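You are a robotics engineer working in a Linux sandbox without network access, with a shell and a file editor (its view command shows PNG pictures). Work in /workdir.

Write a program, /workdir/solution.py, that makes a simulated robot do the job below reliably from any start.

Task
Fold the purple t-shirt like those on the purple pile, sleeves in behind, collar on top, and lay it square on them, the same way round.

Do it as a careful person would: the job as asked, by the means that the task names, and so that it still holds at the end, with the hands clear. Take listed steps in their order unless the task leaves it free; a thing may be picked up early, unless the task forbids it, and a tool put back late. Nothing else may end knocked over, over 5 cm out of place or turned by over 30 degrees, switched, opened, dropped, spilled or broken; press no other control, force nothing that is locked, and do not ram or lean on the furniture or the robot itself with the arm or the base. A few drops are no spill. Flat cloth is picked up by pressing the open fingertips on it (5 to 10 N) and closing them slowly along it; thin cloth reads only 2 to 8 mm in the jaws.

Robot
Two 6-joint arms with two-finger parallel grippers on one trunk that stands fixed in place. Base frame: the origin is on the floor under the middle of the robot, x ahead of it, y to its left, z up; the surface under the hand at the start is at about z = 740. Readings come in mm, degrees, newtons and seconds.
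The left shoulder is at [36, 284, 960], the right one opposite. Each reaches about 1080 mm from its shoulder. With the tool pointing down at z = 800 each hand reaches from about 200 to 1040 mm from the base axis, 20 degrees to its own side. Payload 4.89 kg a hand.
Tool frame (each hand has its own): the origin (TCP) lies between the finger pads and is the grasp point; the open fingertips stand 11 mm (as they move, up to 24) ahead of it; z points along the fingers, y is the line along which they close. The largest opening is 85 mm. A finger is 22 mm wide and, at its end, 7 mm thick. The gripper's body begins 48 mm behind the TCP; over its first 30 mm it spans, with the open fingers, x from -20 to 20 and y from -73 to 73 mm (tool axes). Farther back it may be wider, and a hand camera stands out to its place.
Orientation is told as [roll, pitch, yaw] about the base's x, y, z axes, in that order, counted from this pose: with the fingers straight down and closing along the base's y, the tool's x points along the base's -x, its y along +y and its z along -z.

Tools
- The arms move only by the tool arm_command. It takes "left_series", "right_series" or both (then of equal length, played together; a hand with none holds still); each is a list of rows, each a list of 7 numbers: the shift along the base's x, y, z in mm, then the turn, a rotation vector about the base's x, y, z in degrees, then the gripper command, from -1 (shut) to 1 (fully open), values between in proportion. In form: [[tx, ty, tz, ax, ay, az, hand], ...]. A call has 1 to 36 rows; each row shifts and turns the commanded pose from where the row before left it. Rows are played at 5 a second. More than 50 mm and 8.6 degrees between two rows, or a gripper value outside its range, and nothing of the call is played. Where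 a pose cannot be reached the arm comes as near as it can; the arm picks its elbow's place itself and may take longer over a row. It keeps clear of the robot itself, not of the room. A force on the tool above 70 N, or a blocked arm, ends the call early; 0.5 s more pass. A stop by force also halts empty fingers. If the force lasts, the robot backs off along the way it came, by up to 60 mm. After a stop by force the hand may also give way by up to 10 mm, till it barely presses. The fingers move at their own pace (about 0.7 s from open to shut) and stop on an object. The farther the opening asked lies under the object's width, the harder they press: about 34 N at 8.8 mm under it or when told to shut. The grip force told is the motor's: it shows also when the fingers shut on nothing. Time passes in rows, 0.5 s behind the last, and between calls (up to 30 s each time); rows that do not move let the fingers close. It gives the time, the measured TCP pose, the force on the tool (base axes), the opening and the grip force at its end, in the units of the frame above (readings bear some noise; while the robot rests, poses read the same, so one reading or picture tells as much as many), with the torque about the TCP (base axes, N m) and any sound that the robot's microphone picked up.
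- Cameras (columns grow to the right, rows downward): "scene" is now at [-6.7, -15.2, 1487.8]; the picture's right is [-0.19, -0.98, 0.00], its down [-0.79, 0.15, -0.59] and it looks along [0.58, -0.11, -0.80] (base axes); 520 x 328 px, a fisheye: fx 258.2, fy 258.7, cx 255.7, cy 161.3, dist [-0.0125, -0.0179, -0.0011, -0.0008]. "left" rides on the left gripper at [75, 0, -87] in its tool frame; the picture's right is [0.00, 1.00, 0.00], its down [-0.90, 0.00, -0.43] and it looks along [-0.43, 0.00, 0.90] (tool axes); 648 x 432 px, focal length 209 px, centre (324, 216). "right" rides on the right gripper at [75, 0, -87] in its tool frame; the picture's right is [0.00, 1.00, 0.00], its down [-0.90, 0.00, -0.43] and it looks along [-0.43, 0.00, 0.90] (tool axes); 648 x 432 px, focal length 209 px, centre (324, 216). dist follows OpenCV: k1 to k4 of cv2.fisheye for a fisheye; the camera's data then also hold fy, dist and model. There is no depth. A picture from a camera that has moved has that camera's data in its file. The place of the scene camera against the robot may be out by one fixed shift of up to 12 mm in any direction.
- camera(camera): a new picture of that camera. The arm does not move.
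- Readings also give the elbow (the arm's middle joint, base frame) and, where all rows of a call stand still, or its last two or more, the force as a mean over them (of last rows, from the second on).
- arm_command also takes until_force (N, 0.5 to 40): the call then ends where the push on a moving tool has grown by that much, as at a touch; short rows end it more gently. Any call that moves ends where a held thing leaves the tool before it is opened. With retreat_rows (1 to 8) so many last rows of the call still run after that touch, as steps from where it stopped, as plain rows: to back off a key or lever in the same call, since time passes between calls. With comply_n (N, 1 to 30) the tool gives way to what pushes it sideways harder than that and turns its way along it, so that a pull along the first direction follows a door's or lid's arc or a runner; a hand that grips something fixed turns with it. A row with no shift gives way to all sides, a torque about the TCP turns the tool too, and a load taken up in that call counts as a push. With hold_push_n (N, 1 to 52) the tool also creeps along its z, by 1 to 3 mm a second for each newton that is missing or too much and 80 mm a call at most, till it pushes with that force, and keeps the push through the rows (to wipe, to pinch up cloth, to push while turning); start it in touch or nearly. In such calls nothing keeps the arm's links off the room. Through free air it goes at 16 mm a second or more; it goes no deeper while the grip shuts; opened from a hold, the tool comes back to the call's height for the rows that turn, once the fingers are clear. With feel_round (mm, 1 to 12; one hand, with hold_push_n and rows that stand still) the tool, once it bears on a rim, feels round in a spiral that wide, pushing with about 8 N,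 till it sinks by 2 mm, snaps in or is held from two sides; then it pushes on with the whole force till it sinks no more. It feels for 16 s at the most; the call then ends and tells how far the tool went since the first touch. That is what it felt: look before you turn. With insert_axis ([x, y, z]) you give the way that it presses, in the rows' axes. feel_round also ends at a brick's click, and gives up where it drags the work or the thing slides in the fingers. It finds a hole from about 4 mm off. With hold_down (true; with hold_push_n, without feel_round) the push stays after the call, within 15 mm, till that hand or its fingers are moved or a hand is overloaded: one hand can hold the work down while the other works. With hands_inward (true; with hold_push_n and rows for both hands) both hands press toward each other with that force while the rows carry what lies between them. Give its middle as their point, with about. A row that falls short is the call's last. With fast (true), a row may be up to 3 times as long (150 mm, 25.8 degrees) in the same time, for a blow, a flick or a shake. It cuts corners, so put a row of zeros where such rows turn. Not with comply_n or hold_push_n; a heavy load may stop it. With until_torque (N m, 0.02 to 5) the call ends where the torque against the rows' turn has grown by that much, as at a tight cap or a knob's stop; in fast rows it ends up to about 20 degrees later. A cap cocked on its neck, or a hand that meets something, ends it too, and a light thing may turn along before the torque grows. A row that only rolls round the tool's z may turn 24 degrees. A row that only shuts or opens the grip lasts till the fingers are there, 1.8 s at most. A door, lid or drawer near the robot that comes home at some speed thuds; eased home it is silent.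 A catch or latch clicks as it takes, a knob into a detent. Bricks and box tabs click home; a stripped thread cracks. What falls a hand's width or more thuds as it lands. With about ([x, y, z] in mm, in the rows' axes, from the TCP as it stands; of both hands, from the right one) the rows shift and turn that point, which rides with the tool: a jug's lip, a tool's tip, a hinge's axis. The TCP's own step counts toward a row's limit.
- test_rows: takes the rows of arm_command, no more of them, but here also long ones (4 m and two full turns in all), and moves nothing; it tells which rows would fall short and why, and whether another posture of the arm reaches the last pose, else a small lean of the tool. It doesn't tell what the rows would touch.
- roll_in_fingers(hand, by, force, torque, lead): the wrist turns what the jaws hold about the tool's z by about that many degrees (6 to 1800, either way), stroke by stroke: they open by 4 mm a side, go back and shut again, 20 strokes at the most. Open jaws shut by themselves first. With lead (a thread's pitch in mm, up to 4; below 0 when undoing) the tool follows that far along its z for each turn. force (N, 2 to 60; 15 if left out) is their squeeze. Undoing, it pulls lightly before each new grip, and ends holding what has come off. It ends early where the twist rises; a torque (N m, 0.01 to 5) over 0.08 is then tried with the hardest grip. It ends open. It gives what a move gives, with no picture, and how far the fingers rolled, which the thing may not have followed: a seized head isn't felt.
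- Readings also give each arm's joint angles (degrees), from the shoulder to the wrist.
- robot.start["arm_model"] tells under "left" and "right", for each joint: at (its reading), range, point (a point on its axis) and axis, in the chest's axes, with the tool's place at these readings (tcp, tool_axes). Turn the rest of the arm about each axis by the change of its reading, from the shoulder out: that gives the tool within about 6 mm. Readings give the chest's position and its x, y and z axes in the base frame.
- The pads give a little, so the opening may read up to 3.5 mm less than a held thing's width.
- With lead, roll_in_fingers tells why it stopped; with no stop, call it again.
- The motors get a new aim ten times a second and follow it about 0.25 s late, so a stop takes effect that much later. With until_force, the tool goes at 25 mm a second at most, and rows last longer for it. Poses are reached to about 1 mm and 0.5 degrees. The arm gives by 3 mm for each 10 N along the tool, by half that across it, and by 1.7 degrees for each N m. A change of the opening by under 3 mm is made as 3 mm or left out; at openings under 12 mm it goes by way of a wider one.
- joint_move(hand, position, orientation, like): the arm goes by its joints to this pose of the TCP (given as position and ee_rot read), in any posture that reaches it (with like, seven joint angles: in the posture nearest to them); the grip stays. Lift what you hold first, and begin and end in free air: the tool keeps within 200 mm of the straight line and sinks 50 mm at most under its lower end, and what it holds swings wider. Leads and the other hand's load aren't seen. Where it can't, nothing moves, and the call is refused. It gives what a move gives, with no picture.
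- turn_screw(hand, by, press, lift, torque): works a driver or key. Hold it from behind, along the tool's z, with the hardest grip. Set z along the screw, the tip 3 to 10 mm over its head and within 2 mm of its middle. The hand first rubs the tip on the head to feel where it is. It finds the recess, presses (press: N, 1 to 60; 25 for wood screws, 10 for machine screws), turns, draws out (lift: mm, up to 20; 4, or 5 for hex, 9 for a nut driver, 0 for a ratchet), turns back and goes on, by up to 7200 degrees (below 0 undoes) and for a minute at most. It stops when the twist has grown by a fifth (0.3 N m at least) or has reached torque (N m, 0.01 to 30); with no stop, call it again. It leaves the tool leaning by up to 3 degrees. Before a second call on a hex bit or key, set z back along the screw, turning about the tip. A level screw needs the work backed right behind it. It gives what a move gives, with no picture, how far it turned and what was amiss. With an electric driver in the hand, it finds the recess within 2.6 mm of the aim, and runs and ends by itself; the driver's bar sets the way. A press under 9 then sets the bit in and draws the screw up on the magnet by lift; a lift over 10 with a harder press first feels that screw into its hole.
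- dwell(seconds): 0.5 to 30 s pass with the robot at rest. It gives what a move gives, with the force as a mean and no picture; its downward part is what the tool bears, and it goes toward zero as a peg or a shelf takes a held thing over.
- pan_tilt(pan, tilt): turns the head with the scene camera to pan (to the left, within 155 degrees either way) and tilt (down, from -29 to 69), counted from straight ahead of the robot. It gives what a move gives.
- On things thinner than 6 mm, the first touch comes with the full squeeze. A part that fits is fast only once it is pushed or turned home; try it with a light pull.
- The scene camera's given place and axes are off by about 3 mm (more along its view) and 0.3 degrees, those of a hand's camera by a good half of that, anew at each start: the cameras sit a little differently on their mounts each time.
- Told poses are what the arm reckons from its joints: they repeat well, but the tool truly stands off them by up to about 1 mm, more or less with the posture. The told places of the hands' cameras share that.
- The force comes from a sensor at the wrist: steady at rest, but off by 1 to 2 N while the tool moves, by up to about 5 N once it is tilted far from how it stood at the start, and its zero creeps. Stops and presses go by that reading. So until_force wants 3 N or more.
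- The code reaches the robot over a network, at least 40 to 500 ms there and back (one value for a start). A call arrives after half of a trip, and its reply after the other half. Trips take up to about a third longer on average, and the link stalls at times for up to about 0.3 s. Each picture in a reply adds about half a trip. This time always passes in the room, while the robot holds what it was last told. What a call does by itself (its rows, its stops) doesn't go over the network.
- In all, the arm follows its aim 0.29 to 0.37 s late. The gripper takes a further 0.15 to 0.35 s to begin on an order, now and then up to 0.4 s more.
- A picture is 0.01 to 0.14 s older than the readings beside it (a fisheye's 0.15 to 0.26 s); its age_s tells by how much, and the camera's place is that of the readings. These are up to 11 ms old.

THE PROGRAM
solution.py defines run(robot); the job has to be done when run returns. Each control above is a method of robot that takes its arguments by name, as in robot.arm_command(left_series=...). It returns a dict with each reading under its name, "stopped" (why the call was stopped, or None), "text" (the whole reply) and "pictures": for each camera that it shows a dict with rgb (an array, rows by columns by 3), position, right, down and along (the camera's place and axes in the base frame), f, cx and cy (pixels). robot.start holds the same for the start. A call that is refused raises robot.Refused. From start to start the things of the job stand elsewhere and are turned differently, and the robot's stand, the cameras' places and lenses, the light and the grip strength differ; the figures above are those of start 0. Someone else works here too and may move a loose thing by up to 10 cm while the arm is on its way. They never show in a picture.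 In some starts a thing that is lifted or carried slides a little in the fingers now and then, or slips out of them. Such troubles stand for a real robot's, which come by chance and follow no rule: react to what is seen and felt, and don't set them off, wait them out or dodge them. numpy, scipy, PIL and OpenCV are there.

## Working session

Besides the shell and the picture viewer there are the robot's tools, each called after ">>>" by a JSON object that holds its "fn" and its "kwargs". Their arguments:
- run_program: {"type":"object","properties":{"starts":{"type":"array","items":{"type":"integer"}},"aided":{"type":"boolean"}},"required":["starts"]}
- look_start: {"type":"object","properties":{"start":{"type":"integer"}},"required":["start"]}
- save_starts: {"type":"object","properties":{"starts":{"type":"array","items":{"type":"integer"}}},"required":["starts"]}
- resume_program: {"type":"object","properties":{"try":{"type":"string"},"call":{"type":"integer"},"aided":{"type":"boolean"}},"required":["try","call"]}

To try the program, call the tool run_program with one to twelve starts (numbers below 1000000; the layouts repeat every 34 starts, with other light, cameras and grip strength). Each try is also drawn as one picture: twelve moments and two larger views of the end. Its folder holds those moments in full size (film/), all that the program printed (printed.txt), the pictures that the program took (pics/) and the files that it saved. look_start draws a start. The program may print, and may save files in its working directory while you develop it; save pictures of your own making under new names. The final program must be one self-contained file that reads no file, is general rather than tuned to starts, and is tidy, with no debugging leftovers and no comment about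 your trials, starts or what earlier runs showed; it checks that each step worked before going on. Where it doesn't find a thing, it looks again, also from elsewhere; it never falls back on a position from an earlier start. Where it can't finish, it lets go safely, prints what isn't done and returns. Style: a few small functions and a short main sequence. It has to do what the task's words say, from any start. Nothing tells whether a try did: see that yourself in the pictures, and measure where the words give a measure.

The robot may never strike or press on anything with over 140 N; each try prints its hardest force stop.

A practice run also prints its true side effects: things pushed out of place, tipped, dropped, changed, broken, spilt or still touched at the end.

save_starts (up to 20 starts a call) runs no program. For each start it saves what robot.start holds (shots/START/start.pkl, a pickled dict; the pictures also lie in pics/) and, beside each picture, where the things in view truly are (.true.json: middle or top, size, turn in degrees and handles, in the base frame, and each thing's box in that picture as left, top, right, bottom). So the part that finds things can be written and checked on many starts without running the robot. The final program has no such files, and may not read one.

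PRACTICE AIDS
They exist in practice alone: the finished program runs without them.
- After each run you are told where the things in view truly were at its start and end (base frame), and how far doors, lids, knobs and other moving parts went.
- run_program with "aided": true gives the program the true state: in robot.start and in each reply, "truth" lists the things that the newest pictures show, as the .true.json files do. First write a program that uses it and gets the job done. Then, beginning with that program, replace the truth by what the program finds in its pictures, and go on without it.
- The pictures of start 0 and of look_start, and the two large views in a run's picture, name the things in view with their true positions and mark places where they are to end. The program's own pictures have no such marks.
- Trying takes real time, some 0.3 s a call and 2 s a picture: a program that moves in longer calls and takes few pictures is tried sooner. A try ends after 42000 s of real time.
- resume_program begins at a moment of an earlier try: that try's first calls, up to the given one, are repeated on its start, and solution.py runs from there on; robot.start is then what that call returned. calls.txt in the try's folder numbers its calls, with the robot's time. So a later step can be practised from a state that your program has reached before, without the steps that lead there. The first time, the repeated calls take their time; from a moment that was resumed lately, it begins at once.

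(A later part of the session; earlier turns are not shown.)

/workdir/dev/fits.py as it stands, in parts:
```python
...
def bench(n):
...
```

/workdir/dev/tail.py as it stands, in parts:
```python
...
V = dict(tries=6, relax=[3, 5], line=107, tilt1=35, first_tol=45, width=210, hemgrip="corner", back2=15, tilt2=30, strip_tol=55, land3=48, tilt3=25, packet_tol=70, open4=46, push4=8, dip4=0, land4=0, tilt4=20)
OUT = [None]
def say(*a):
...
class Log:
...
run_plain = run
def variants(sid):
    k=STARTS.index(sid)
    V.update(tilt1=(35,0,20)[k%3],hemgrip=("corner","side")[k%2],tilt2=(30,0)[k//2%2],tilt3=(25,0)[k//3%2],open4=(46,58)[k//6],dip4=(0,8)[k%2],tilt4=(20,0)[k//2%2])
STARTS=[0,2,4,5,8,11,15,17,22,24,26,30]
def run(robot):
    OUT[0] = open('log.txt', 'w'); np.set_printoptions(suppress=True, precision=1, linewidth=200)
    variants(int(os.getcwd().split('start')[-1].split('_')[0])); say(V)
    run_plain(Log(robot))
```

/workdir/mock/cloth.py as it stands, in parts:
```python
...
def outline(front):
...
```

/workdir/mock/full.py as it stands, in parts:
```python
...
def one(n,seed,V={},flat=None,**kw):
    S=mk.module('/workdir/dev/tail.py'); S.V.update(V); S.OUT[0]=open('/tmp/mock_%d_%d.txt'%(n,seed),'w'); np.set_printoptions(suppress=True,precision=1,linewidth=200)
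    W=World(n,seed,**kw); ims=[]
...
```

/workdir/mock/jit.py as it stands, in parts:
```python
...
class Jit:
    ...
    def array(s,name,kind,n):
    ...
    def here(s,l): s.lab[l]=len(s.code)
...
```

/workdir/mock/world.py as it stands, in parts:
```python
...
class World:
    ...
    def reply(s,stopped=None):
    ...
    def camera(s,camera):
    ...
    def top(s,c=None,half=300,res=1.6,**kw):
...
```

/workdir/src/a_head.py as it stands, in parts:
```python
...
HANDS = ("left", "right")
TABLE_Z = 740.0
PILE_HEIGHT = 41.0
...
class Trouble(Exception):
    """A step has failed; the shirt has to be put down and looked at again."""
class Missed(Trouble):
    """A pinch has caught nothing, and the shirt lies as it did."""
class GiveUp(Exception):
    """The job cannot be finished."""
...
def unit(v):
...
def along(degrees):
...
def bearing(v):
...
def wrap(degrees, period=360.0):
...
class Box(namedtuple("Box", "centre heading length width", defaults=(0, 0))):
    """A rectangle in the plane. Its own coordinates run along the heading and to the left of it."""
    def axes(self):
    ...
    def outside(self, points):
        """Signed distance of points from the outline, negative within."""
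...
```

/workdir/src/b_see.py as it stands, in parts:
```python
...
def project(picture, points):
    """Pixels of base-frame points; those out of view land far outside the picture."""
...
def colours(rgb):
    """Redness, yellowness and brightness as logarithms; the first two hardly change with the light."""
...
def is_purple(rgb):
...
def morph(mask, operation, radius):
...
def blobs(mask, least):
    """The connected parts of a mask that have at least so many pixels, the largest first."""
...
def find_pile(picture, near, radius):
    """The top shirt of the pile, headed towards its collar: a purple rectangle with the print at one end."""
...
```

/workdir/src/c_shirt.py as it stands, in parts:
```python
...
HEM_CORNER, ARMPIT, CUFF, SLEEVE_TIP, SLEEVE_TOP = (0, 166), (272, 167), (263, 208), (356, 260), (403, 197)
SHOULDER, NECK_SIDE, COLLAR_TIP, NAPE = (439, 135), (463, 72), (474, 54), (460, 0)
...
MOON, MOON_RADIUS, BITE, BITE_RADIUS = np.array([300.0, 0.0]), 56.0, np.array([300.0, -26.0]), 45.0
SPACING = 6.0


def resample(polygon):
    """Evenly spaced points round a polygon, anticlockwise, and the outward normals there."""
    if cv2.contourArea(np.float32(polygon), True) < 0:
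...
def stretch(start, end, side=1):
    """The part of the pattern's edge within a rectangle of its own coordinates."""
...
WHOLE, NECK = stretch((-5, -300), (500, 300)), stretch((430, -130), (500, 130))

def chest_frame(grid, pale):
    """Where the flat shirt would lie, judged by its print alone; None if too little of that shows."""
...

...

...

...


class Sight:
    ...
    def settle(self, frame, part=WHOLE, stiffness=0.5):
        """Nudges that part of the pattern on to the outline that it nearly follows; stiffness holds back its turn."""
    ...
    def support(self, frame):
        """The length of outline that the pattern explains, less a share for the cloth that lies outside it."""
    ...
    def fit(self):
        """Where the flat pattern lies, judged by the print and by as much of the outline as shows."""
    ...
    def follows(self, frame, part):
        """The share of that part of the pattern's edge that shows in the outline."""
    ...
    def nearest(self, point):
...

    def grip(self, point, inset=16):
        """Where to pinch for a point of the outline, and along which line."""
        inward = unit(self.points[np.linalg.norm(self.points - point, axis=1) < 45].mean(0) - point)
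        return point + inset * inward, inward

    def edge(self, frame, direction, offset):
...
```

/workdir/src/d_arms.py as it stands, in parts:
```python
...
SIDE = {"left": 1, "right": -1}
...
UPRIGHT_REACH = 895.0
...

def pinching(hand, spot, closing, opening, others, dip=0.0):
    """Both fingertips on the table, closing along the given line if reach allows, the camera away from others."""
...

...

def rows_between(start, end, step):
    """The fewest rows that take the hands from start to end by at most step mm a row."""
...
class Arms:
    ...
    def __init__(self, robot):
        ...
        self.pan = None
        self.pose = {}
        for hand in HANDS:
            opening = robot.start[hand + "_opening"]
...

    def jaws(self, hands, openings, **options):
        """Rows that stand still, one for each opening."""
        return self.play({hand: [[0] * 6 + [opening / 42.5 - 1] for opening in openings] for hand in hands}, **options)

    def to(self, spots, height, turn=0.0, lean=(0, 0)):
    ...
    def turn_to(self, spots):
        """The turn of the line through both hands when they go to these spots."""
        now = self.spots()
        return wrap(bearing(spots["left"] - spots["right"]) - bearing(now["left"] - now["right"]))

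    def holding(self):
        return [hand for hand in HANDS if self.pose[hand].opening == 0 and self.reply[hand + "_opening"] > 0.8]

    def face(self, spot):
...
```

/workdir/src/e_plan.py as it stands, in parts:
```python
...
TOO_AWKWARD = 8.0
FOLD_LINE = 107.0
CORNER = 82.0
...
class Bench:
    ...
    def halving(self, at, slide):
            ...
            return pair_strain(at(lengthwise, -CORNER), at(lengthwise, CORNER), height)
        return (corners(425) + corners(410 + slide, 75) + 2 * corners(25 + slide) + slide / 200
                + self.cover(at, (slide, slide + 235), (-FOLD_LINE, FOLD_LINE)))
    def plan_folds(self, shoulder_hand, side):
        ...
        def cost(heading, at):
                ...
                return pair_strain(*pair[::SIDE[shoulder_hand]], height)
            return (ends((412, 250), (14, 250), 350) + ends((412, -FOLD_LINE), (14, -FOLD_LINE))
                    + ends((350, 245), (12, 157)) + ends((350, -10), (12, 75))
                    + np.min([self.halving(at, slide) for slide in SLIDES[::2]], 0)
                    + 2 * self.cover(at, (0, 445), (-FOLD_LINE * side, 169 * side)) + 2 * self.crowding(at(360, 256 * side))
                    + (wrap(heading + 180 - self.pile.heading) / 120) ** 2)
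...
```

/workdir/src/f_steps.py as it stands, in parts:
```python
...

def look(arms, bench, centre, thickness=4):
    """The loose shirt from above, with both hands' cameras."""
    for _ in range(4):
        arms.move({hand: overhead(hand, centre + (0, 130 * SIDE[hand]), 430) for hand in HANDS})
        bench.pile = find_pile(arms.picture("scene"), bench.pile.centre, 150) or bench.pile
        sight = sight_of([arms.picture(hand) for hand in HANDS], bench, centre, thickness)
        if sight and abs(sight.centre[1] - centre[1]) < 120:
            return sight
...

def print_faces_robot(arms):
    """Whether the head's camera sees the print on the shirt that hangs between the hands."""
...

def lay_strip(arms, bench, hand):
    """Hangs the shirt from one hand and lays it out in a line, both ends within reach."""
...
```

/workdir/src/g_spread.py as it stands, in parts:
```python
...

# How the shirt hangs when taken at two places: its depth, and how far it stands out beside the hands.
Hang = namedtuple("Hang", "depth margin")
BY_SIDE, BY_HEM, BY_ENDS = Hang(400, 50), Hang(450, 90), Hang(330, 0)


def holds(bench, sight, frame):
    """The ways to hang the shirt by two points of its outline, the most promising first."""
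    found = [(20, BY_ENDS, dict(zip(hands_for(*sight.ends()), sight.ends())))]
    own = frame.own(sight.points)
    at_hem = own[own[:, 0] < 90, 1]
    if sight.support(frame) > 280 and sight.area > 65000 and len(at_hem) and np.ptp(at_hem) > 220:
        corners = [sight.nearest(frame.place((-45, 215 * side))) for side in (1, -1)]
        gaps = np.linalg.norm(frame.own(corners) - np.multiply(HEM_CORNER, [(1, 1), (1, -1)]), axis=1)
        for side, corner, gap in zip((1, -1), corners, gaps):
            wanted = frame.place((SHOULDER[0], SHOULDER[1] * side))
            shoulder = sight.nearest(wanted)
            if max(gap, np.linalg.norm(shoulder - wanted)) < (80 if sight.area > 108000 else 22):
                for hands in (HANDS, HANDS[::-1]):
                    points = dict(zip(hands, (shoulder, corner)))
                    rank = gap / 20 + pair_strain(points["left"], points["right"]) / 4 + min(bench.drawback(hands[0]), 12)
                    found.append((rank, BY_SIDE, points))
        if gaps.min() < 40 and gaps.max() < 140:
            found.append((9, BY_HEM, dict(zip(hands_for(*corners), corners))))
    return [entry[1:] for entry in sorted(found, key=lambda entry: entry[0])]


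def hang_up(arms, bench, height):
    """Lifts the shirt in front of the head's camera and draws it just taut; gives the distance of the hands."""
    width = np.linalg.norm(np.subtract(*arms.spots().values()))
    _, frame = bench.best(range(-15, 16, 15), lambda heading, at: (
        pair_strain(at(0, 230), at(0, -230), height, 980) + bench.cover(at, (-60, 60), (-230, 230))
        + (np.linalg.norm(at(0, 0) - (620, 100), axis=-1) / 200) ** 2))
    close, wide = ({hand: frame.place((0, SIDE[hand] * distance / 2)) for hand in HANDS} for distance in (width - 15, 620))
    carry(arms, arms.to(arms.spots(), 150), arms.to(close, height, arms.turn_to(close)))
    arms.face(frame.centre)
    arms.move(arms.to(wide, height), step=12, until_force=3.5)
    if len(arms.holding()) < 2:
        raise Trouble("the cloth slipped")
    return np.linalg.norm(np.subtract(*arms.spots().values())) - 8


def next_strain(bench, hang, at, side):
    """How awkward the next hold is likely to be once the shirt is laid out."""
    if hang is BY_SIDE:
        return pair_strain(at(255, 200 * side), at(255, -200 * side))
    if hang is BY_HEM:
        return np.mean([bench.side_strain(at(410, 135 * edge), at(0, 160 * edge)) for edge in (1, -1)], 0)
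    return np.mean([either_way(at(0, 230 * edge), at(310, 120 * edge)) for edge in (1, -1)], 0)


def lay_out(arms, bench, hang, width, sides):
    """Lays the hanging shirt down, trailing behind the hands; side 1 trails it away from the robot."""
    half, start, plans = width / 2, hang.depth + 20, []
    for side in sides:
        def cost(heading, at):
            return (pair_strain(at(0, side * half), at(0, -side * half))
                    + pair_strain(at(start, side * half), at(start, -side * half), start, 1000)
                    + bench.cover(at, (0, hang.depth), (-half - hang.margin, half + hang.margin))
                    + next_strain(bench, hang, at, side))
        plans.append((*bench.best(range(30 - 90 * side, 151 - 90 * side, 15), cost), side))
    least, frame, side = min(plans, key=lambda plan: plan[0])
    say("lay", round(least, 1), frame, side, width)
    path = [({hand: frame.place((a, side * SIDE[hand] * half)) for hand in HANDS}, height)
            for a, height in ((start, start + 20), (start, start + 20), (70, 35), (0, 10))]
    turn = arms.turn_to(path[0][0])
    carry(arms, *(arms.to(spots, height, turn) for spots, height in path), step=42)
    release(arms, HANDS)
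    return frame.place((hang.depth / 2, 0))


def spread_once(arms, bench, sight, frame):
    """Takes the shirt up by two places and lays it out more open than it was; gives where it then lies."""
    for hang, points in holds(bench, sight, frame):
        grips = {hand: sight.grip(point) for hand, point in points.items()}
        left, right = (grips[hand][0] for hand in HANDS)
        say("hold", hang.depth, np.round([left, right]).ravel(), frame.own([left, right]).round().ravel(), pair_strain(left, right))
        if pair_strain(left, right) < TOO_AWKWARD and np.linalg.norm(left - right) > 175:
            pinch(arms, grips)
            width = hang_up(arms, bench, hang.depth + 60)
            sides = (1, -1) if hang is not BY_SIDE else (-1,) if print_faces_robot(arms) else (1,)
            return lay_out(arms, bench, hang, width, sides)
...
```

View /tmp/m.png

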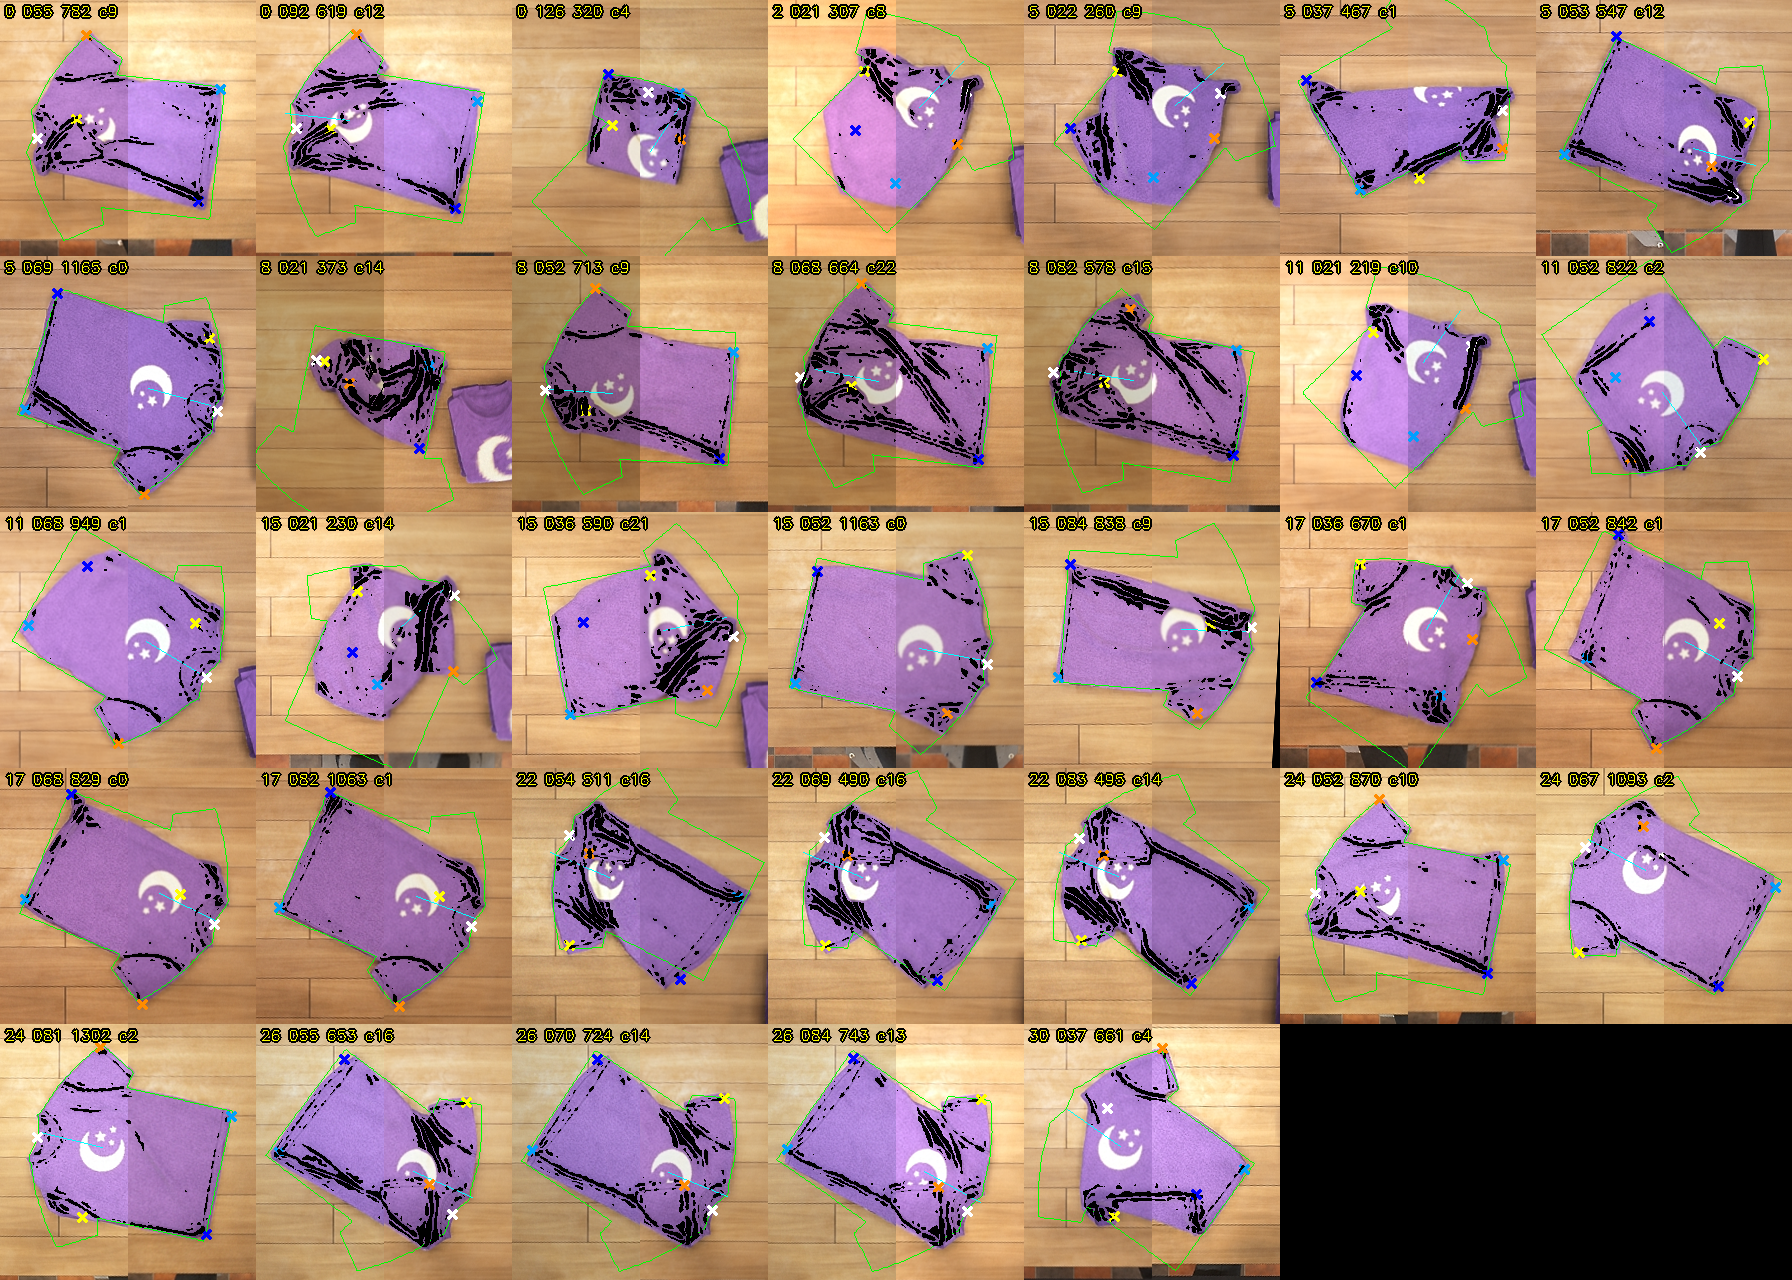

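```bash
cd /workdir; python3 - <<'E'
import re
def sub(f,a,b,n=1):
    s=open(f).read(); assert a in s,(f,a); open(f,'w').write(s.replace(a,b,n))
# ---- arms
f='src/d_arms.py'; s=open(f).read()
i,j=s.index('def pinching('),s.index('def rows_between')
s=s[:i]+'''def pinching(hand, grip, others, turn):
    """Both fingertips on the table, the camera away from the other hand, the wrist free for the turn to come."""
    heading = arm_heading(hand, grip.spot)
    distance = np.linalg.norm(grip.spot - BASE[hand])
    liked, freedom = heading, np.interp(distance, [UPRIGHT_REACH, FULL_REACH], [60, 10])
    if distance < UPRIGHT_REACH:
        inward = sum(200 * unit(other - grip.spot) / np.linalg.norm(other - grip.spot) for other in others)
        away = np.clip(wrap(bearing(along(heading) + 2 * inward) - heading), -60, 60)
        liked, freedom = heading + (away if abs(turn) < 30 else np.clip(-turn / 2, -70, 70)), 90
    yaw = liked + np.clip(wrap(bearing(grip.inward) + 90 - liked, 180), -freedom, freedom)
    pose = reaching(hand, grip.spot, 0, yaw, grip.opening, grip.dip * grip.inward, outward=yaw)
    return pose.shifted(z=11 * np.sin(np.radians(np.linalg.norm(pose.lean))))


def swing(left, right):
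    """How far the line through both hands is turned from lying square in front of the robot."""
    return wrap(bearing(left - right) - 90)


def between(start, end, part):
    """The hands' poses part of the way along; two hands swing round each other instead of cutting the corner."""
    poses = {hand: start[hand].blend(end[hand], part) for hand in start}
    if len(poses) == 2:
        first, now, last = ([p[hand].point[:2] for hand in HANDS] for p in (start, poses, end))
        angle, distance = (np.interp(part, [0, 1], values) for values in
                           zip(*((swing(*pair), np.linalg.norm(np.subtract(*pair))) for pair in (first, last))))
        missing = distance * along(angle + 90) - np.subtract(*now)
        poses = {hand: pose.shifted(*SIDE[hand] * missing / 2) for hand, pose in poses.items()}
    return poses


'''+s[j:]
s=s.replace('''        now = self.spots()
        return wrap(bearing(spots["left"] - spots["right"]) - bearing(now["left"] - now["right"]))''','''        return swing(spots["left"], spots["right"]) - swing(*self.spots().values())''')
s=s.replace('''    def holding(self):
        return [hand for hand in HANDS if self.pose[hand].opening == 0 and self.reply[hand + "_opening"] > 0.8]
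''','''    def holding(self, least=0.6):
        return [hand for hand in HANDS if self.pose[hand].opening == 0 and self.reply[hand + "_opening"] > least]

    def held_near(self, point):
        """Whether a hand last let go of the cloth about here."""
        return any(np.linalg.norm(point - spot) < 60 for spot in self.let_go_at)
''').replace("        self.pose = {}\n","        self.let_go_at = []\n        self.pose = {}\n")
s=s.replace('''    def jaws(self, hands, openings, **options):
        """Rows that stand still, one for each opening."""
        return self.play({hand: [[0] * 6 + [opening / 42.5 - 1] for opening in openings] for hand in hands}, **options)
''','''    def jaws(self, openings, **options):
        """Rows that stand still, one for each of a hand's openings."""
        return self.play({hand: [[0] * 6 + [mm / 42.5 - 1] for mm in series] for hand, series in openings.items()}, **options)
''')
open(f,'w').write(s)
# ---- shirt
sub('src/c_shirt.py','''SPACING = 6.0
''','''SPACING = 6.0

# A pinch: where, along which line, how far open, and by how many degrees the outer finger is held lower.
Grip = namedtuple("Grip", "spot inward opening dip", defaults=(40.0, 0.0))
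''')
sub('src/c_shirt.py','''    def grip(self, point, inset=16):
        """Where to pinch for a point of the outline, and along which line."""
        inward = unit(self.points[np.linalg.norm(self.points - point, axis=1) < 45].mean(0) - point)
        return point + inset * inward, inward
''','''    def grip(self, point, opening=40.0):
        """The pinch across the edge at a point of the outline."""
        return scoop(point, unit(self.points[np.linalg.norm(self.points - point, axis=1) < 45].mean(0) - point), opening)
''')
sub('src/c_shirt.py','''def chest_frame(''','''def scoop(point, inward, opening, dip=0.0):
    """A pinch with one finger just off the edge, which takes all the layers there."""
    return Grip(point + (opening / 2 - 4) * inward, inward, opening, dip)


def chest_frame(''')
# ---- plan
f='src/e_plan.py'
sub(f,'FOLD_LINE = 107.0','FOLD_LINE = 102.0')
sub(f,'corners(425) + corners(410 + slide, 75)','corners(440) + corners(425 + slide, 75)')
sub(f,'''ends((412, 250), (14, 250), 350) + ends((412, -FOLD_LINE), (14, -FOLD_LINE))''','''ends((435, 250), (16, 250), 350) + ends((435, -FOLD_LINE), (16, -FOLD_LINE))''')
sub(f,'ends((350, 245), (12, 157)) + ends((350, -10), (12, 75))','ends((345, 240), (22, 155)) + ends((350, -10), (22, 65))')
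sub(f,'(0, 445)','(0, 465)')
# ---- steps
f='src/f_steps.py'; s=open(f).read()
i,j=s.index('def print_faces_robot'),s.index('def lay_strip')
s=s[:i]+'''def print_faces_robot(arms, bench):
    """Whether the head's camera sees the print on the shirt that hangs between the hands."""
    picture = arms.picture("scene")
    below = (arms.pose["left"].point + arms.pose["right"].point) / 2 - (0, 0, 170)
    pixel = project(picture, below[None])[0, ::-1]
    purple = is_purple(picture["rgb"])
    parts = blobs(morph(purple, cv2.MORPH_OPEN, 1), 300)
    if not parts:
        raise Trouble("no shirt hangs between the hands")
    shirt = min(parts, key=lambda part: np.linalg.norm(np.argwhere(part) - pixel, axis=1).min())
    redness, _, brightness = colours(picture["rgb"])
    pale = np.uint8((redness < np.median(redness[shirt]) - 0.15) & (brightness > np.median(brightness[shirt]) + 0.4))
    pile = project(picture, np.column_stack([bench.pile.corners(), [TABLE_Z + PILE_HEIGHT] * 4]))
    if np.abs(pile).max() < 1000:
        cv2.fillConvexPoly(pale, np.int32(pile), 0)
    count = (pale & ~purple & ndimage.binary_fill_holes(morph(shirt, cv2.MORPH_CLOSE, 4))).sum()
    say("print pixels", count)
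    return count > 50


# ---------------------------------------------------------------- handling cloth

def pinch(arms, grips, thickness=6.0, push=7, turn=0.0):
    """Presses open fingertips on the cloth and closes them."""
    poses = {hand: pinching(hand, grip, [grips[other].spot for other in grips if other != hand], turn)
             for hand, grip in grips.items()}
    above = {hand: reaching(hand, pose.point[:2], 120, pose.yaw, pose.opening) for hand, pose in poses.items()}
    if not arms.move(above, {hand: pose.shifted(z=thickness + 2) for hand, pose in poses.items()}):
        raise Trouble("the hands were stopped on their way to the cloth")
    arms.jaws({hand: [grip.opening] * 3 + [0] for hand, grip in grips.items()}, hold_push_n=push, insert_axis=[0, 0, -1])
    if len(arms.holding(1.0)) < len(grips):
        raise Missed("a pinch missed the cloth")


def carry(arms, *stops, **options):
    """A move with cloth in the hands, which has to be there still at its end."""
    held = arms.holding()
    if not arms.move(*stops, **options) or arms.holding() != held:
        raise Trouble("the cloth slipped, or a hand was stopped")


def release(arms, hands, opening=34.0):
    """Opens the jaws, draws the fingers back along themselves and lifts them."""
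    arms.let_go_at = list(arms.spots(hands).values())
    arms.jaws({hand: [opening] for hand in hands})
    back = {hand: arms.pose[hand].shifted(*-35 * arms.pose[hand].pointing()) for hand in hands}
    arms.move(back, {hand: reaching(hand, pose.point[:2], pose.point[2] - TABLE_Z + 80, pose.yaw, opening)
                     for hand, pose in back.items()})


'''+s[j:]
s=s.replace('''def look(arms, bench, centre, thickness=4):
    """The loose shirt from above, with both hands' cameras."""
    for _ in range(4):
        arms.move({hand: overhead(hand, centre + (0, 130 * SIDE[hand]), 430) for hand in HANDS})
        bench.pile = find_pile(arms.picture("scene"), bench.pile.centre, 150) or bench.pile
        sight = sight_of([arms.picture(hand) for hand in HANDS], bench, centre, thickness)
''','''def pictures_from_above(arms, centre):
    arms.move({hand: overhead(hand, centre + (0, 130 * SIDE[hand]), 430) for hand in HANDS})
    return [arms.picture(hand) for hand in HANDS]


def look(arms, bench, centre, thickness=4):
    """The loose shirt from above, with both hands' cameras."""
    for _ in range(4):
        pictures = pictures_from_above(arms, centre)
        bench.pile = find_pile(arms.picture("scene"), bench.pile.centre, 150) or bench.pile
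        sight = sight_of(pictures, bench, centre, thickness)
''')
open(f,'w').write(s)
f='src/g_spread.py'; s=open(f).read()
i,j=s.index('# How the shirt hangs'),s.index('def hang_up')
s=s[:i]+'''# How the shirt hangs when taken at two places: its depth, and how far it stands out beside the hands.
Hang = namedtuple("Hang", "depth margin")
BY_SHOULDERS, BY_SIDE, BY_HEM, BY_ANY = Hang(440, 100), Hang(400, 50), Hang(490, 90), Hang(510, 40)


def landmark(arms, sight, frame, wanted, beyond, side):
    """The point of the outline that stands for a point of the pattern, and how doubtful it is."""
    point = sight.nearest(frame.place(np.multiply(beyond, (1, side))))
    gap = np.linalg.norm(point - frame.place(np.multiply(wanted, (1, side))))
    rumpled = sight.creases(Box(point, 0, 120, 120))
    return point, gap / 25 + 4 * rumpled + 3 * (arms.held_near(point) and (gap > 18 or rumpled > 0.3))


def known_holds(arms, sight, frame):
    """Holds by the shoulders and the hem's corners, each with its doubt."""
    shoulders = [landmark(arms, sight, frame, SHOULDER, SHOULDER, side) for side in (1, -1)]
    corners = [landmark(arms, sight, frame, HEM_CORNER, (-45, 215), side) for side in (1, -1)]
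    for hang, extra, pair in ((BY_SHOULDERS, 0, shoulders), (BY_HEM, 1.5, corners),
                              *((BY_SIDE, 1.5, pair) for pair in zip(shoulders, corners))):
        points, doubts = zip(*pair)
        yield extra + sum(doubts) + 4 * all(map(arms.held_near, points)), hang, points


def blind_holds(arms, sight):
    """Holds for a shape that tells little: a wad by its ends, else a long edge that was not held last."""
    if sight.area < 55000:
        distances = np.linalg.norm(sight.outline[:, None] - sight.outline, axis=-1)
        yield 8, BY_ANY, sight.outline[list(np.unravel_index(distances.argmax(), distances.shape))]
    corners = cv2.approxPolyDP(cv2.convexHull(np.float32(sight.outline)), 28, True)[:, 0].astype(float)
    for points in zip(corners, np.roll(corners, 1, 0)):
        yield 13 - min(np.linalg.norm(np.subtract(*points)), 400) / 100 + 2 * sum(map(arms.held_near, points)) ** 2, BY_ANY, points


def holds(arms, bench, sight, frame):
    """The ways to hang the shirt by two points of its outline that are within reach, the most promising first."""
    candidates = list(blind_holds(arms, sight))
    if sight.area > 70000 and (sight.chest or sight.support(frame) > 560):
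        candidates += known_holds(arms, sight, frame)
    found = []
    for (doubt, hang, points), hands in itertools.product(candidates, (HANDS, HANDS[::-1])):
        grips = {hand: sight.grip(point) for hand, point in zip(hands, points)}
        left, right = (grips[hand].spot for hand in HANDS)
        if pair_strain(left, right) < TOO_AWKWARD and np.linalg.norm(left - right) > 175:
            onward = min(bench.drawback(hands[0]), 6) if hang is BY_SIDE else 0
            found.append((doubt + pair_strain(left, right) / 4 + abs(swing(left, right)) / 300 + onward, hang, grips))
    found.sort(key=lambda entry: entry[0])
    say("holds", [(round(d, 1), h.depth) for d, h, _ in found[:5]])
    return [entry[1:] for entry in found]


'''+s[j:]
i=s.index('def next_strain')
s=s[:i]+'''def next_strain(bench, hang, at, side):
    """How awkward the next hold is likely to be once the shirt is laid out."""
    if hang is BY_SIDE:
        return pair_strain(at(255, 210 * side), at(255, -210 * side))
    if hang is BY_SHOULDERS:
        return np.mean([bench.side_strain(at(0, FOLD_LINE * edge), at(410, FOLD_LINE * edge)) for edge in (1, -1)], 0)
    return pair_strain(at(420, 150 * side), at(420, -150 * side))


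def lay_out(arms, bench, hang, width, side):
    """Lays the hanging shirt down, trailing behind the hands; side 1 trails it away from the robot."""
    half, start = width / 2, hang.depth + 10

    def cost(heading, at):
        return (pair_strain(at(0, side * half), at(0, -side * half))
                + pair_strain(at(start, side * half), at(start, -side * half), start, 1000)
                + bench.cover(at, (0, min(hang.depth, 460)), (-half - hang.margin, half + hang.margin))
                + next_strain(bench, hang, at, side))
    least, frame = bench.best(range(15 - 90 * (side - 1) - 90, 166 - 90 * (side - 1) - 90, 15), cost)
    say("lay", round(least, 1), frame, side, width)
    path = [({hand: frame.place((a, side * SIDE[hand] * half)) for hand in HANDS}, height)
            for a, height in ((start, start + 30), (start, start + 30), (60, 35), (0, 10))]
    turn = arms.turn_to(path[0][0])
    carry(arms, *(arms.to(spots, height, turn) for spots, height in path), step=45)
    release(arms, HANDS)
    return frame.place((220, 0))


def spread_once(arms, bench, sight, frame):
    """Takes the shirt up and lays it out face up, more open than it was; gives where it then lies."""
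    for hang, grips in holds(arms, bench, sight, frame):
        pinch(arms, grips, turn=-swing(*(grips[hand].spot for hand in HANDS)))
        width = hang_up(arms, bench, hang.depth + 50)
        return lay_out(arms, bench, hang, width, -1 if print_faces_robot(arms, bench) else 1)
    hand, point = min(itertools.product(HANDS, sight.outline[::4]), key=lambda entry: strain(*entry))
    stand_back(arms, [other for other in HANDS if other != hand])
    pinch(arms, {hand: sight.grip(point)})
    return lay_strip(arms, bench, hand)
'''
s=s.replace("range(15 - 90 * (side - 1) - 90, 166 - 90 * (side - 1) - 90, 15)","90 * (1 - side) + np.arange(-75, 76, 15)")
open(f,'w').write(s)
E
cat > src/h_fold.py <<'E'


# ---------------------------------------------------------------- folding

def side_grips(sight, frame, side, leeway):
    """The pinches at the shoulder's and the hem's end of a side's fold line; None if that side is not ready."""
    neck_part, hem_part = stretch((430, -30), (500, 125), side), stretch((-5, 60), (130, 180), side)
    neck, hem = sight.settle(frame, NECK, 20), sight.settle(frame, hem_part, 5)
    line = FOLD_LINE * side
    shoulder = neck.place((sight.edge(neck, 0, line) - 17, line))
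    corner = hem.place((-sight.edge(hem, 180, -line), line))
    faults = np.array([(1 - sight.follows(neck, neck_part)) / 0.35, (1 - sight.follows(hem, hem_part)) / 0.4,
                       np.linalg.norm(neck.own(corner) - (0, line)) / 35, abs(neck.own(sight.chest.place(MOON))[1]) / 22,
                       sight.creases(Box(frame.place((280, 65 * side)), frame.heading, 200, 130)) / 0.05,
                       sight.creases(Box(frame.place((250, 0)), frame.heading, 260, 240)) / 0.07])
    say("side", side, faults.round(2))
    if faults.max() < leeway:
        return faults.mean(), (Grip(shoulder, neck.axes()[1], 28), scoop(corner, hem.axes()[0], 40))
    return None


def fold_line(bench, sight, frame, leeway):
    """The side that is best fit for folding, and the hands' grips on it, the shoulder's first; None if neither is."""
    found = []
    for side in (1, -1) if sight.chest and sight.area > 115000 else ():
        ready = side_grips(sight, frame, side, leeway)
        for hands in (HANDS, HANDS[::-1]) if ready else ():
            grips = dict(zip(hands, ready[1]))
            awkward = pair_strain(grips["left"].spot, grips["right"].spot) + bench.drawback(hands[0], [side])
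            if awkward < TOO_AWKWARD:
                found.append((awkward + 10 * ready[0], side, grips))
    return min(found, key=lambda entry: entry[0])[1:] if found else None


def fold_first_side(arms, bench, side, grips):
    """Hangs the shirt from a fold line and lays it face down, so that the side beyond the line ends up on top."""
    least, place = bench.plans[next(iter(grips)), side]
    say("plan", least, place, side, list(grips))
    length = np.linalg.norm(np.subtract(*(grip.spot for grip in grips.values()))) - V["slack1"]
    path = [({hand: place.place((a, b * side)) for hand, a in zip(grips, (16 + length, 16))}, height, lean)
            for b, height, lean in ((270, 420, 0), (270, 420, 0), (265, 355, 0), (-35, 65, 0.6), (-FOLD_LINE, 12, 1))]
    turn = swing(*(path[0][0][hand] for hand in HANDS)) - swing(*(grips[hand].spot for hand in HANDS))
    pinch(arms, grips, turn=turn)
    carry(arms, arms.to(arms.spots(), 150),
          *(arms.to(spots, height, turn, 35 * lean * side * place.axes()[1]) for spots, height, lean in path), step=42)
    release(arms, HANDS, 24)
    return place


def crease_of(sight, place, side):
    """The first side's crease, from the hem's end on."""
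    own = place.own(sight.outline)
    edge = own[(own[:, 0] > 40) & (own[:, 0] < 400) & (own[:, 1] * side < -30)]
    if len(edge) < 30:
        raise Trouble("the shirt does not lie as it was laid")
    slope, offset = np.polyfit(*edge.T, 1)
    say("crease", round(slope, 3), round(offset), "bent", np.std(edge[:, 1] - slope * edge[:, 0]).round(1))
    if np.std(edge[:, 1] - slope * edge[:, 0]) > 9:
        raise Trouble("the first side is not folded straight")
    crease = Box(place.place((0, offset)), place.heading + bearing((1, slope)))
    return crease._replace(centre=crease.place((-np.median([sight.edge(crease, 180, -b * side) for b in (60, 110, 160)]), 0)))


def fold_second_side(arms, bench, place, side):
    """Takes the open side by the sleeve and at the hem and turns it over on to the back."""
    sight = look(arms, bench, place.place((230, 50 * side)))
    crease = crease_of(sight, place, side)
    neck = sight.settle(crease._replace(centre=crease.place((0, FOLD_LINE * side))), stretch((430, -80), (500, 130), side), 50)
    middle = crease.own(neck.place(NAPE))[1] * side
    seam = sight.edge(crease, 90 * side, -24 * side)
    tip = sight.nearest(neck.place((390, 330 * side)))
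    say("second: middle", middle.round(), "neck", crease.own(neck.place(NAPE)).round(), round(sight.follows(neck, NECK), 2), "seam", round(seam), "tip", neck.own(tip).round())
    if (abs(middle - FOLD_LINE) > V["first_tol"] or abs(seam - FOLD_LINE - HEM_CORNER[1]) > 1.7 * V["first_tol"]
            or np.linalg.norm(neck.own(tip) * (1, side) - SLEEVE_TIP) > 80):
        raise Trouble("the open side does not lie flat")
    width = np.clip(2 * middle, *V["width"])
    line = crease._replace(centre=crease.place((0, width * side)))
    grips = [sight.grip(tip, 34), scoop(crease.place((24, seam * side)), -side * crease.axes()[1], 30)]
    starts = line.own([grip.spot for grip in grips])
    ends = line.own([neck.place((346, 227 * side)), grips[1].spot + 15 * grips[1].inward]) * (1, -1) + np.outer(V["back2"], (0, side))
    hands = min((HANDS, HANDS[::-1]), key=lambda order: sum(pair_strain(*line.place(own)[::SIDE[order[0]]]) for own in (starts, ends)))
    say("grips", hands, starts.round().ravel(), ends.round().ravel())
    pinch(arms, dict(zip(hands, grips)))
    radii = np.abs(ends[:, 1]) + 10
    carry(arms, *(arms.to(dict(zip(hands, line.place(starts + (ends - starts) * part))), 10 + rise * radii, 0, V["tilt2"] * lean * side * line.axes()[1])
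                  for part, rise, lean in ((0.12, 0.6, 0), (0.48, 0.9, 0.3), (0.85, 0.6, 0.7), (1, 0.2, 1), (1, 0.03, 1))), step=25)
    release(arms, HANDS, 24)
    return crease._replace(centre=crease.place((0, width / 2 * side)))


def fold_in_half(arms, bench, place):
    """Takes the strip by its shoulders and turns them over on to the hem; gives where the packet lies."""
    sight = look(arms, bench, place.place((230, 0)), 8)
    box = sight.box(place.heading, 455, 205)
    widths = [sight.edge(box, 90, -a) + sight.edge(box, -90, a) for a in (-200, -100, 0, 100, 170)]
    say("strip", box, "out", box.outside(sight.outline).max().round(), "off", place.own(box.centre), "widths", np.round(widths))
    if abs(box.length - 460) > 40 or np.abs(np.subtract(widths, 207)).max() > V["strip_tol"]:
        raise Trouble("the sides are not folded straight")
    strip = Box(box.place((-box.length / 2, 0)), box.heading)
    offsets = {hand: -SIDE[hand] * CORNER for hand in HANDS}
    slide = min(SLIDES, key=lambda slide: bench.halving(lambda *own: strip.place(own), slide))
    shoulders = {hand: sight.edge(strip, 0, b) for hand, b in offsets.items()}
    say("slide", slide, bench.halving(lambda *own: strip.place(own), slide), shoulders)
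    pinch(arms, {hand: scoop(strip.place((shoulders[hand] - V["in3"], b)), -strip.axes()[0], 38, V["dip3"]) for hand, b in offsets.items()}, 10, 9)
    carry(arms, *(arms.to({hand: strip.place((shoulders[hand] + a, b)) for hand, b in offsets.items()}, height)
                  for a, height in ((-28, 70), (slide - 33, 75), (slide - 98, 155), (slide - 220, 180))), step=32)
    hem = hem_of(arms, bench, Box(strip.place((slide, 0)), strip.heading))
    carry(arms, *(arms.to({hand: hem.place((V["land3"] + 455 - shoulders[hand] + a, b)) for hand, b in offsets.items()}, height, 0, V["tilt3"] * lean * hem.axes()[0])
                  for a, height, lean in ((70, 140, 0.4), (15, 70, 0.8), (0, 20, 1))), step=28)
    release(arms, HANDS, 24)
    return Box(hem.place((115, 0)), hem.heading + 180)


def hem_of(arms, bench, expected):
    """The middle of the strip's hem, as the hands' cameras see it while they hold the other end."""
    sight = sight_of([arms.picture(hand) for hand in HANDS], bench, expected.centre, 8)
    if sight:
        end = -np.mean([sight.edge(expected, 180, b) for b in (-65, 0, 65)])
        own = expected.own(sight.points)
        crosswise = own[(own[:, 0] > end + 15) & (own[:, 0] < end + 80), 1]
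        say("hem", end, np.percentile(crosswise, (1, 99)) if len(crosswise) else None)
        if abs(end) < 60 and len(crosswise):
            return expected._replace(centre=expected.place((end, np.percentile(crosswise, (1, 99)).mean())))
    return expected


def measure_pile(arms, bench):
    """The pile from straight above, with the right hand's camera."""
    arms.move({"right": overhead("right", bench.pile.centre + (0, 30), 250)})
    bench.pile = find_pile(arms.picture("right"), bench.pile.centre, 150) or bench.pile
    say("pile", bench.pile)
    return bench.pile


def faults_of(sight, box):
    """How a folded shirt falls short of filling the box like those on the pile; nothing if it does not."""
    if not sight.chest:
        return ["its print is not on top"]
    moon = box.own(sight.chest.place(MOON))
    out, creases, turn = box.outside(sight.outline).max(), sight.creases(Box(box.place((-25, 0)), box.heading, 150, 170)), wrap(sight.chest.heading - box.heading)
    say("faults: moon", moon.round(), "turn", round(turn), "out", round(out), "creases", round(creases, 3))
    checks = {"its collar is not in the middle": abs(moon[0] + 57) > 28 or abs(moon[1]) > 24, "it lies askew": abs(turn) > 14,
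              "a part sticks out": out > 15, "it is not smooth": creases > 0.15}
    return [fault for fault, found in checks.items() if found]


def lay_on_pile(arms, bench, place):
    """Takes the packet by all the layers at its two upper corners and lays it on the pile, its fold first."""
    sight = look(arms, bench, place.centre, 14)
    packet = sight.box(place.heading, *PACKET_SIZE)
    faults = faults_of(sight, packet)
    say("packet", packet, faults)
    if np.abs(np.subtract(packet[2:], PACKET_SIZE)).max() > V["packet_tol"]:
        raise Trouble("the shirt is not folded square")
    pile = measure_pile(arms, bench)
    opening = V["open4"]
    corners = {hand: np.array([sight.edge(packet, 0, SIDE[hand] * CORNER), SIDE[hand] * CORNER]) for hand in HANDS}
    say("corners", corners)
    turn = wrap(pile.heading - packet.heading)
    pinch(arms, {hand: scoop(packet.place(own), -packet.axes()[0], opening, V["dip4"]) for hand, own in corners.items()}, 14, 10)
    held = {hand: own - (opening - 4, 0) for hand, own in corners.items()}
    depth = packet.length - opening + 4
    carry(arms, *(arms.to({hand: packet.place(own - (part * depth, 0)) for hand, own in held.items()}, rise * depth)
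                  for part, rise in ((0.15, 0.65), (0.7, 1.1), (0.85, 1.55))), step=30)
    stops = [arms.to({hand: pile.place(own + (V["land4"] - part * depth, 0)) for hand, own in held.items()}, PILE_HEIGHT + 16 + rise * depth,
                     turn, -V["tilt4"] * lean * pile.axes()[0])
             for part, rise, lean in ((1.08, 1.3, 0), (1.08, 1.3, 0), (1.05, 0.95, 0), (0.7, 0.8, 0), (0.3, 0.45, 0.5), (0.08, 0.18, 1), (0, 0, 1))]
    carry(arms, stops[0], step=35)
    arms.picture("scene")
    carry(arms, *stops[1:], step=25)
    release(arms, HANDS, V["rel4"])


def faults_on_pile(arms, bench):
    sight = sight_of(pictures_from_above(arms, bench.pile.centre), bench, bench.pile.centre, PILE_HEIGHT + 12, on_pile=True)
    return faults_of(sight, Box(bench.pile.centre, bench.pile.heading, *np.add(PACKET_SIZE, 10))) if sight else ["it is not there"]


def take_off_pile(arms, bench):
    """Picks the shirt off the pile by its middle, to begin again; gives where it then lies."""
    hand = min(HANDS, key=lambda hand: strain(hand, bench.pile.centre))
    stand_back(arms, [other for other in HANDS if other != hand])
    pinch(arms, {hand: Grip(bench.pile.centre, bench.pile.axes()[0])}, PILE_HEIGHT + 25, 5)
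    return lay_strip(arms, bench, hand)
E
sed -i 's/^FOLDED_PRINT = .*/&\nPACKET_SIZE = (234.0, 207.0)/' src/a_head.py
cat > src/i_main.py <<'E'


# ---------------------------------------------------------------- the job

def persist(step, arms, *arguments):
    """Does a step, looking and pinching anew if a pinch catches nothing."""
    for _ in range(2):
        try:
            return step(arms, *arguments)
        except Missed:
            say("missed")
            V["in3"] += 7
            release(arms, HANDS)
    return step(arms, *arguments)


def do_job(arms, bench):
    centre = locate(arms, bench)
    for attempt in range(V["tries"]):
        sight = look(arms, bench, centre)
        frame, centre = sight.fit(), sight.centre
        say("LOOK", attempt, "area", sight.area, "print", sight.print_area, "support", round(sight.support(frame)), frame)
        line = fold_line(bench, sight, frame, np.interp(attempt, V["relax"], [1, 1.6]))
        if late(5300 if line else 4400):
            break
        try:
            if not line:
                centre = spread_once(arms, bench, sight, frame)
                continue
            place = fold_first_side(arms, bench, *line)
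            place = persist(fold_second_side, arms, bench, place, line[0])
            V["in3"] = 0
            place = persist(fold_in_half, arms, bench, place)
            persist(lay_on_pile, arms, bench, place)
            faults = faults_on_pile(arms, bench)
            say("END", faults)
            if faults and V["redo"] and not late(6200):
                centre = take_off_pile(arms, bench)
                continue
            stand_back(arms, HANDS)
            return
        except Trouble as trouble:
            say("TROUBLE", trouble)
            let_go(arms, bench)
    raise GiveUp("the shirt could not be folded")


def run(robot):
    arms = Arms(robot)
    try:
        do_job(arms, survey(arms))
    except GiveUp as reason:
        print("Not done:", reason)
E
python3 - <<'E'
s=open('/workdir/dev/tail.py').read()
import re
s=re.sub(r'V = dict\(.*\)\n','''V = dict(tries=9, relax=[2, 4], slack1=6, first_tol=24, width=(196, 210), back2=(10, 4), tilt2=30, strip_tol=45, in3=0, dip3=0, land3=40, tilt3=25, packet_tol=50, open4=60, dip4=0, land4=0, tilt4=20, rel4=30, redo=0)
T0 = [None]
def late(limit): return T0[0] is not None and time.time() - T0[0] > limit
''',s,1)
i=s.index('def variants')
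s=s[:i]+'''def variants(sid):
    k=STARTS.index(sid)
    V.update(dip3=(0,3)[k%2],open4=(54,66)[k//2%2],dip4=(0,4)[k//4%2],tilt4=(20,0,35)[k%3],tilt3=(25,40)[k//3%2],back2=((10,4),(0,-6))[k//6],redo=k%4==1)
STARTS=[0,2,5,8,11,15,17,22,24,26,30,13]
def run(robot):
    OUT[0] = open('log.txt', 'w'); np.set_printoptions(suppress=True, precision=1, linewidth=200, legacy='1.25'); T0[0] = time.time()
    variants(int(os.getcwd().split('start')[-1].split('_')[0])); say(V)
    run_plain(Log(robot))
'''
open('/workdir/dev/tail.py','w').write(s)
E
cat mock/full.py; cat /tmp/r1.py; python3 -c "import numpy;print(numpy.__version__)"; grep -n "460\|415\|print\|moon" mock/cloth.py mock/world.py | head -30
```

```text
from world import *
from par import pmap
import time,os,io,re
def heap(W,seed):
    f='/tmp/heap_%d.npy'%seed; c=W.c
    if not os.path.exists(f):
        r=np.random.RandomState(seed); c.flat((5000,5000),r.uniform(0,360),r.choice([-1,1])); c.run(.2); A=c.A; k=r.randint(len(c.tri)); p=c.X[c.tri[k]].mean(0)
        A['AI'][:3]=c.tri[k]; A['AW'][0]=(1/3,1/3,1/3,.3); c.j.set(na=1); ph=r.rand()*6
        path=[p+(0,0,z) for z in np.arange(0,600,7)]; path+=[path[-1]]*30; path+=[p+(45*np.sin(z/55+ph)*min(1,(600-z)/99),45*np.cos(z/55+ph)*min(1,(600-z)/99),z) for z in np.arange(600,40,-4)]
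        for a,b in zip(path,path[1:]): A['A0'][0,:3]=a; A['A1'][0,:3]=b; c.run(.02)
        c.j.set(na=0); c.run(1); np.save(f,c.X.copy()); print('heap',seed,c.cross())
    X=np.load(f); X[:,:2]-=(X[:,:2].min(0)+X[:,:2].max(0))/2; X[:,:2]+=W.tee['centre'][:2]
    while W.pile.outside(X).min()<25: X[:,:2]+=W.pile.axes()[1]*10
    c.put(X); c.run(0.3)
def one(n,seed,V={},flat=None,**kw):
    S=mk.module('/workdir/dev/tail.py'); S.V.update(V); S.OUT[0]=open('/tmp/mock_%d_%d.txt'%(n,seed),'w'); np.set_printoptions(suppress=True,precision=1,linewidth=200)
    W=World(n,seed,**kw); ims=[]
    if flat==1:
        r=np.random.RandomState(seed); B=S.Bench(W.table,W.pile); h=r.uniform(0,360)
        _,F=B.best([h],lambda h,at:10*B.cover(at,(-230,230),(-250,250))+S.strain('left',at(0,0),900)+S.strain('right',at(0,0),1000)); flat=(F.centre,h,r.choice([1,-1]))
    if flat: W.c.flat(*flat); W.c.run(0.3)
    else: heap(W,seed)
    W.begin(); look=S.look
    def spy(*a):
        r=look(*a); ims.append(W.top(half=330,res=2.6)); return r
    S.look=spy; t=time.time(); S.run_plain(S.Log(W)); ims.append(W.top(W.pile.centre,200,400/253))
    print(n,seed,'t=%.0f real=%.0f'%(W.t,time.time()-t),W.notes,W.neat() if W.pile.outside(W.c.X.mean(0))<0 else None,flush=True); return ims
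def show(R,n=8):
    R=[r or [] for r in R]; cv2.imwrite('/tmp/m.png',mont(sum([(r[:n-1]+r[n-1:][-1:]+[np.zeros((9,9,3),np.uint8)]*n)[:n] for r in R],[]),n))
if __name__=='__main__':
    show(pmap(one,[tuple(map(int,a.split(':'))) for a in sys.argv[1:]]))
import sys;sys.path.insert(0,'/workdir/mock')
from full import *
show(pmap(one,[dict(n=n,seed=s,flat=1,V=dict(hemgrip=g)) for n,s,g in((0,1,'corner'),(2,2,'side'),(1,3,'corner'),(19,4,'side'))]))
2.3.5
mock/cloth.py:275:HALF=[(0,0),(0,169),(275,169),(256,210),(360,256),(415,135),(444,62),(460,50)]
mock/cloth.py:278:    neck=[(460-(48 if front else 18)*np.sin(a),50*np.cos(a)) for a in t]
mock/cloth.py:356:            col[~front]=(120,130,205); col[(np.abs(uv[:,1])>150)&(uv[:,0]>250)]*=(1.3,1,.7); col[(np.abs(np.abs(uv[:,1])-107)<2)|(np.abs(uv[:,0]-230)<2)]*=.7; col[uv[:,0]<10]=(60,180,80); col[(np.hypot(uv[:,0]-460,uv[:,1]*.8)<58)&(uv[:,0]>np.where(front,400,430))]=(230,200,40)
mock/cloth.py:357:        d=uv-(286,10); moon=front&(((np.hypot(*d.T)<54)&(np.hypot(d[:,0],d[:,1]+24)>45))|(np.hypot(d[:,0]-6,d[:,1]+28)<10)|(np.hypot(d[:,0]+22,d[:,1]+52)<6))
mock/cloth.py:358:        col[moon]=(245,240,225)
mock/cloth.py:370:        c=Cloth(blen=bl); print(len(c.uv),len(c.tri)); c.flat(); t=time.time(); c.run(1); print('flat',time.time()-t,[c.j.get(k) for k in('nc','nvt','nee','nbroad')],np.abs(c.V).max(),c.X[:,2].max()); ims.append(c.view((0,0)))
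mock/cloth.py:371:        X=c.X.copy(); c.put(np.c_[X[:,2]*1+X[:,0]*.2+10*np.sin(X[:,1]/50),X[:,1],X[:,0]+300]); t=time.time(); c.run(2); print('drop',time.time()-t,[c.j.get(k) for k in('nc','nvt','nee','nbroad')],np.abs(c.V).max(),c.X[:,2].max()); ims.append(c.view((0,0)))
<stdin>:3: DeprecationWarning: 'count' is passed as positional argument
```

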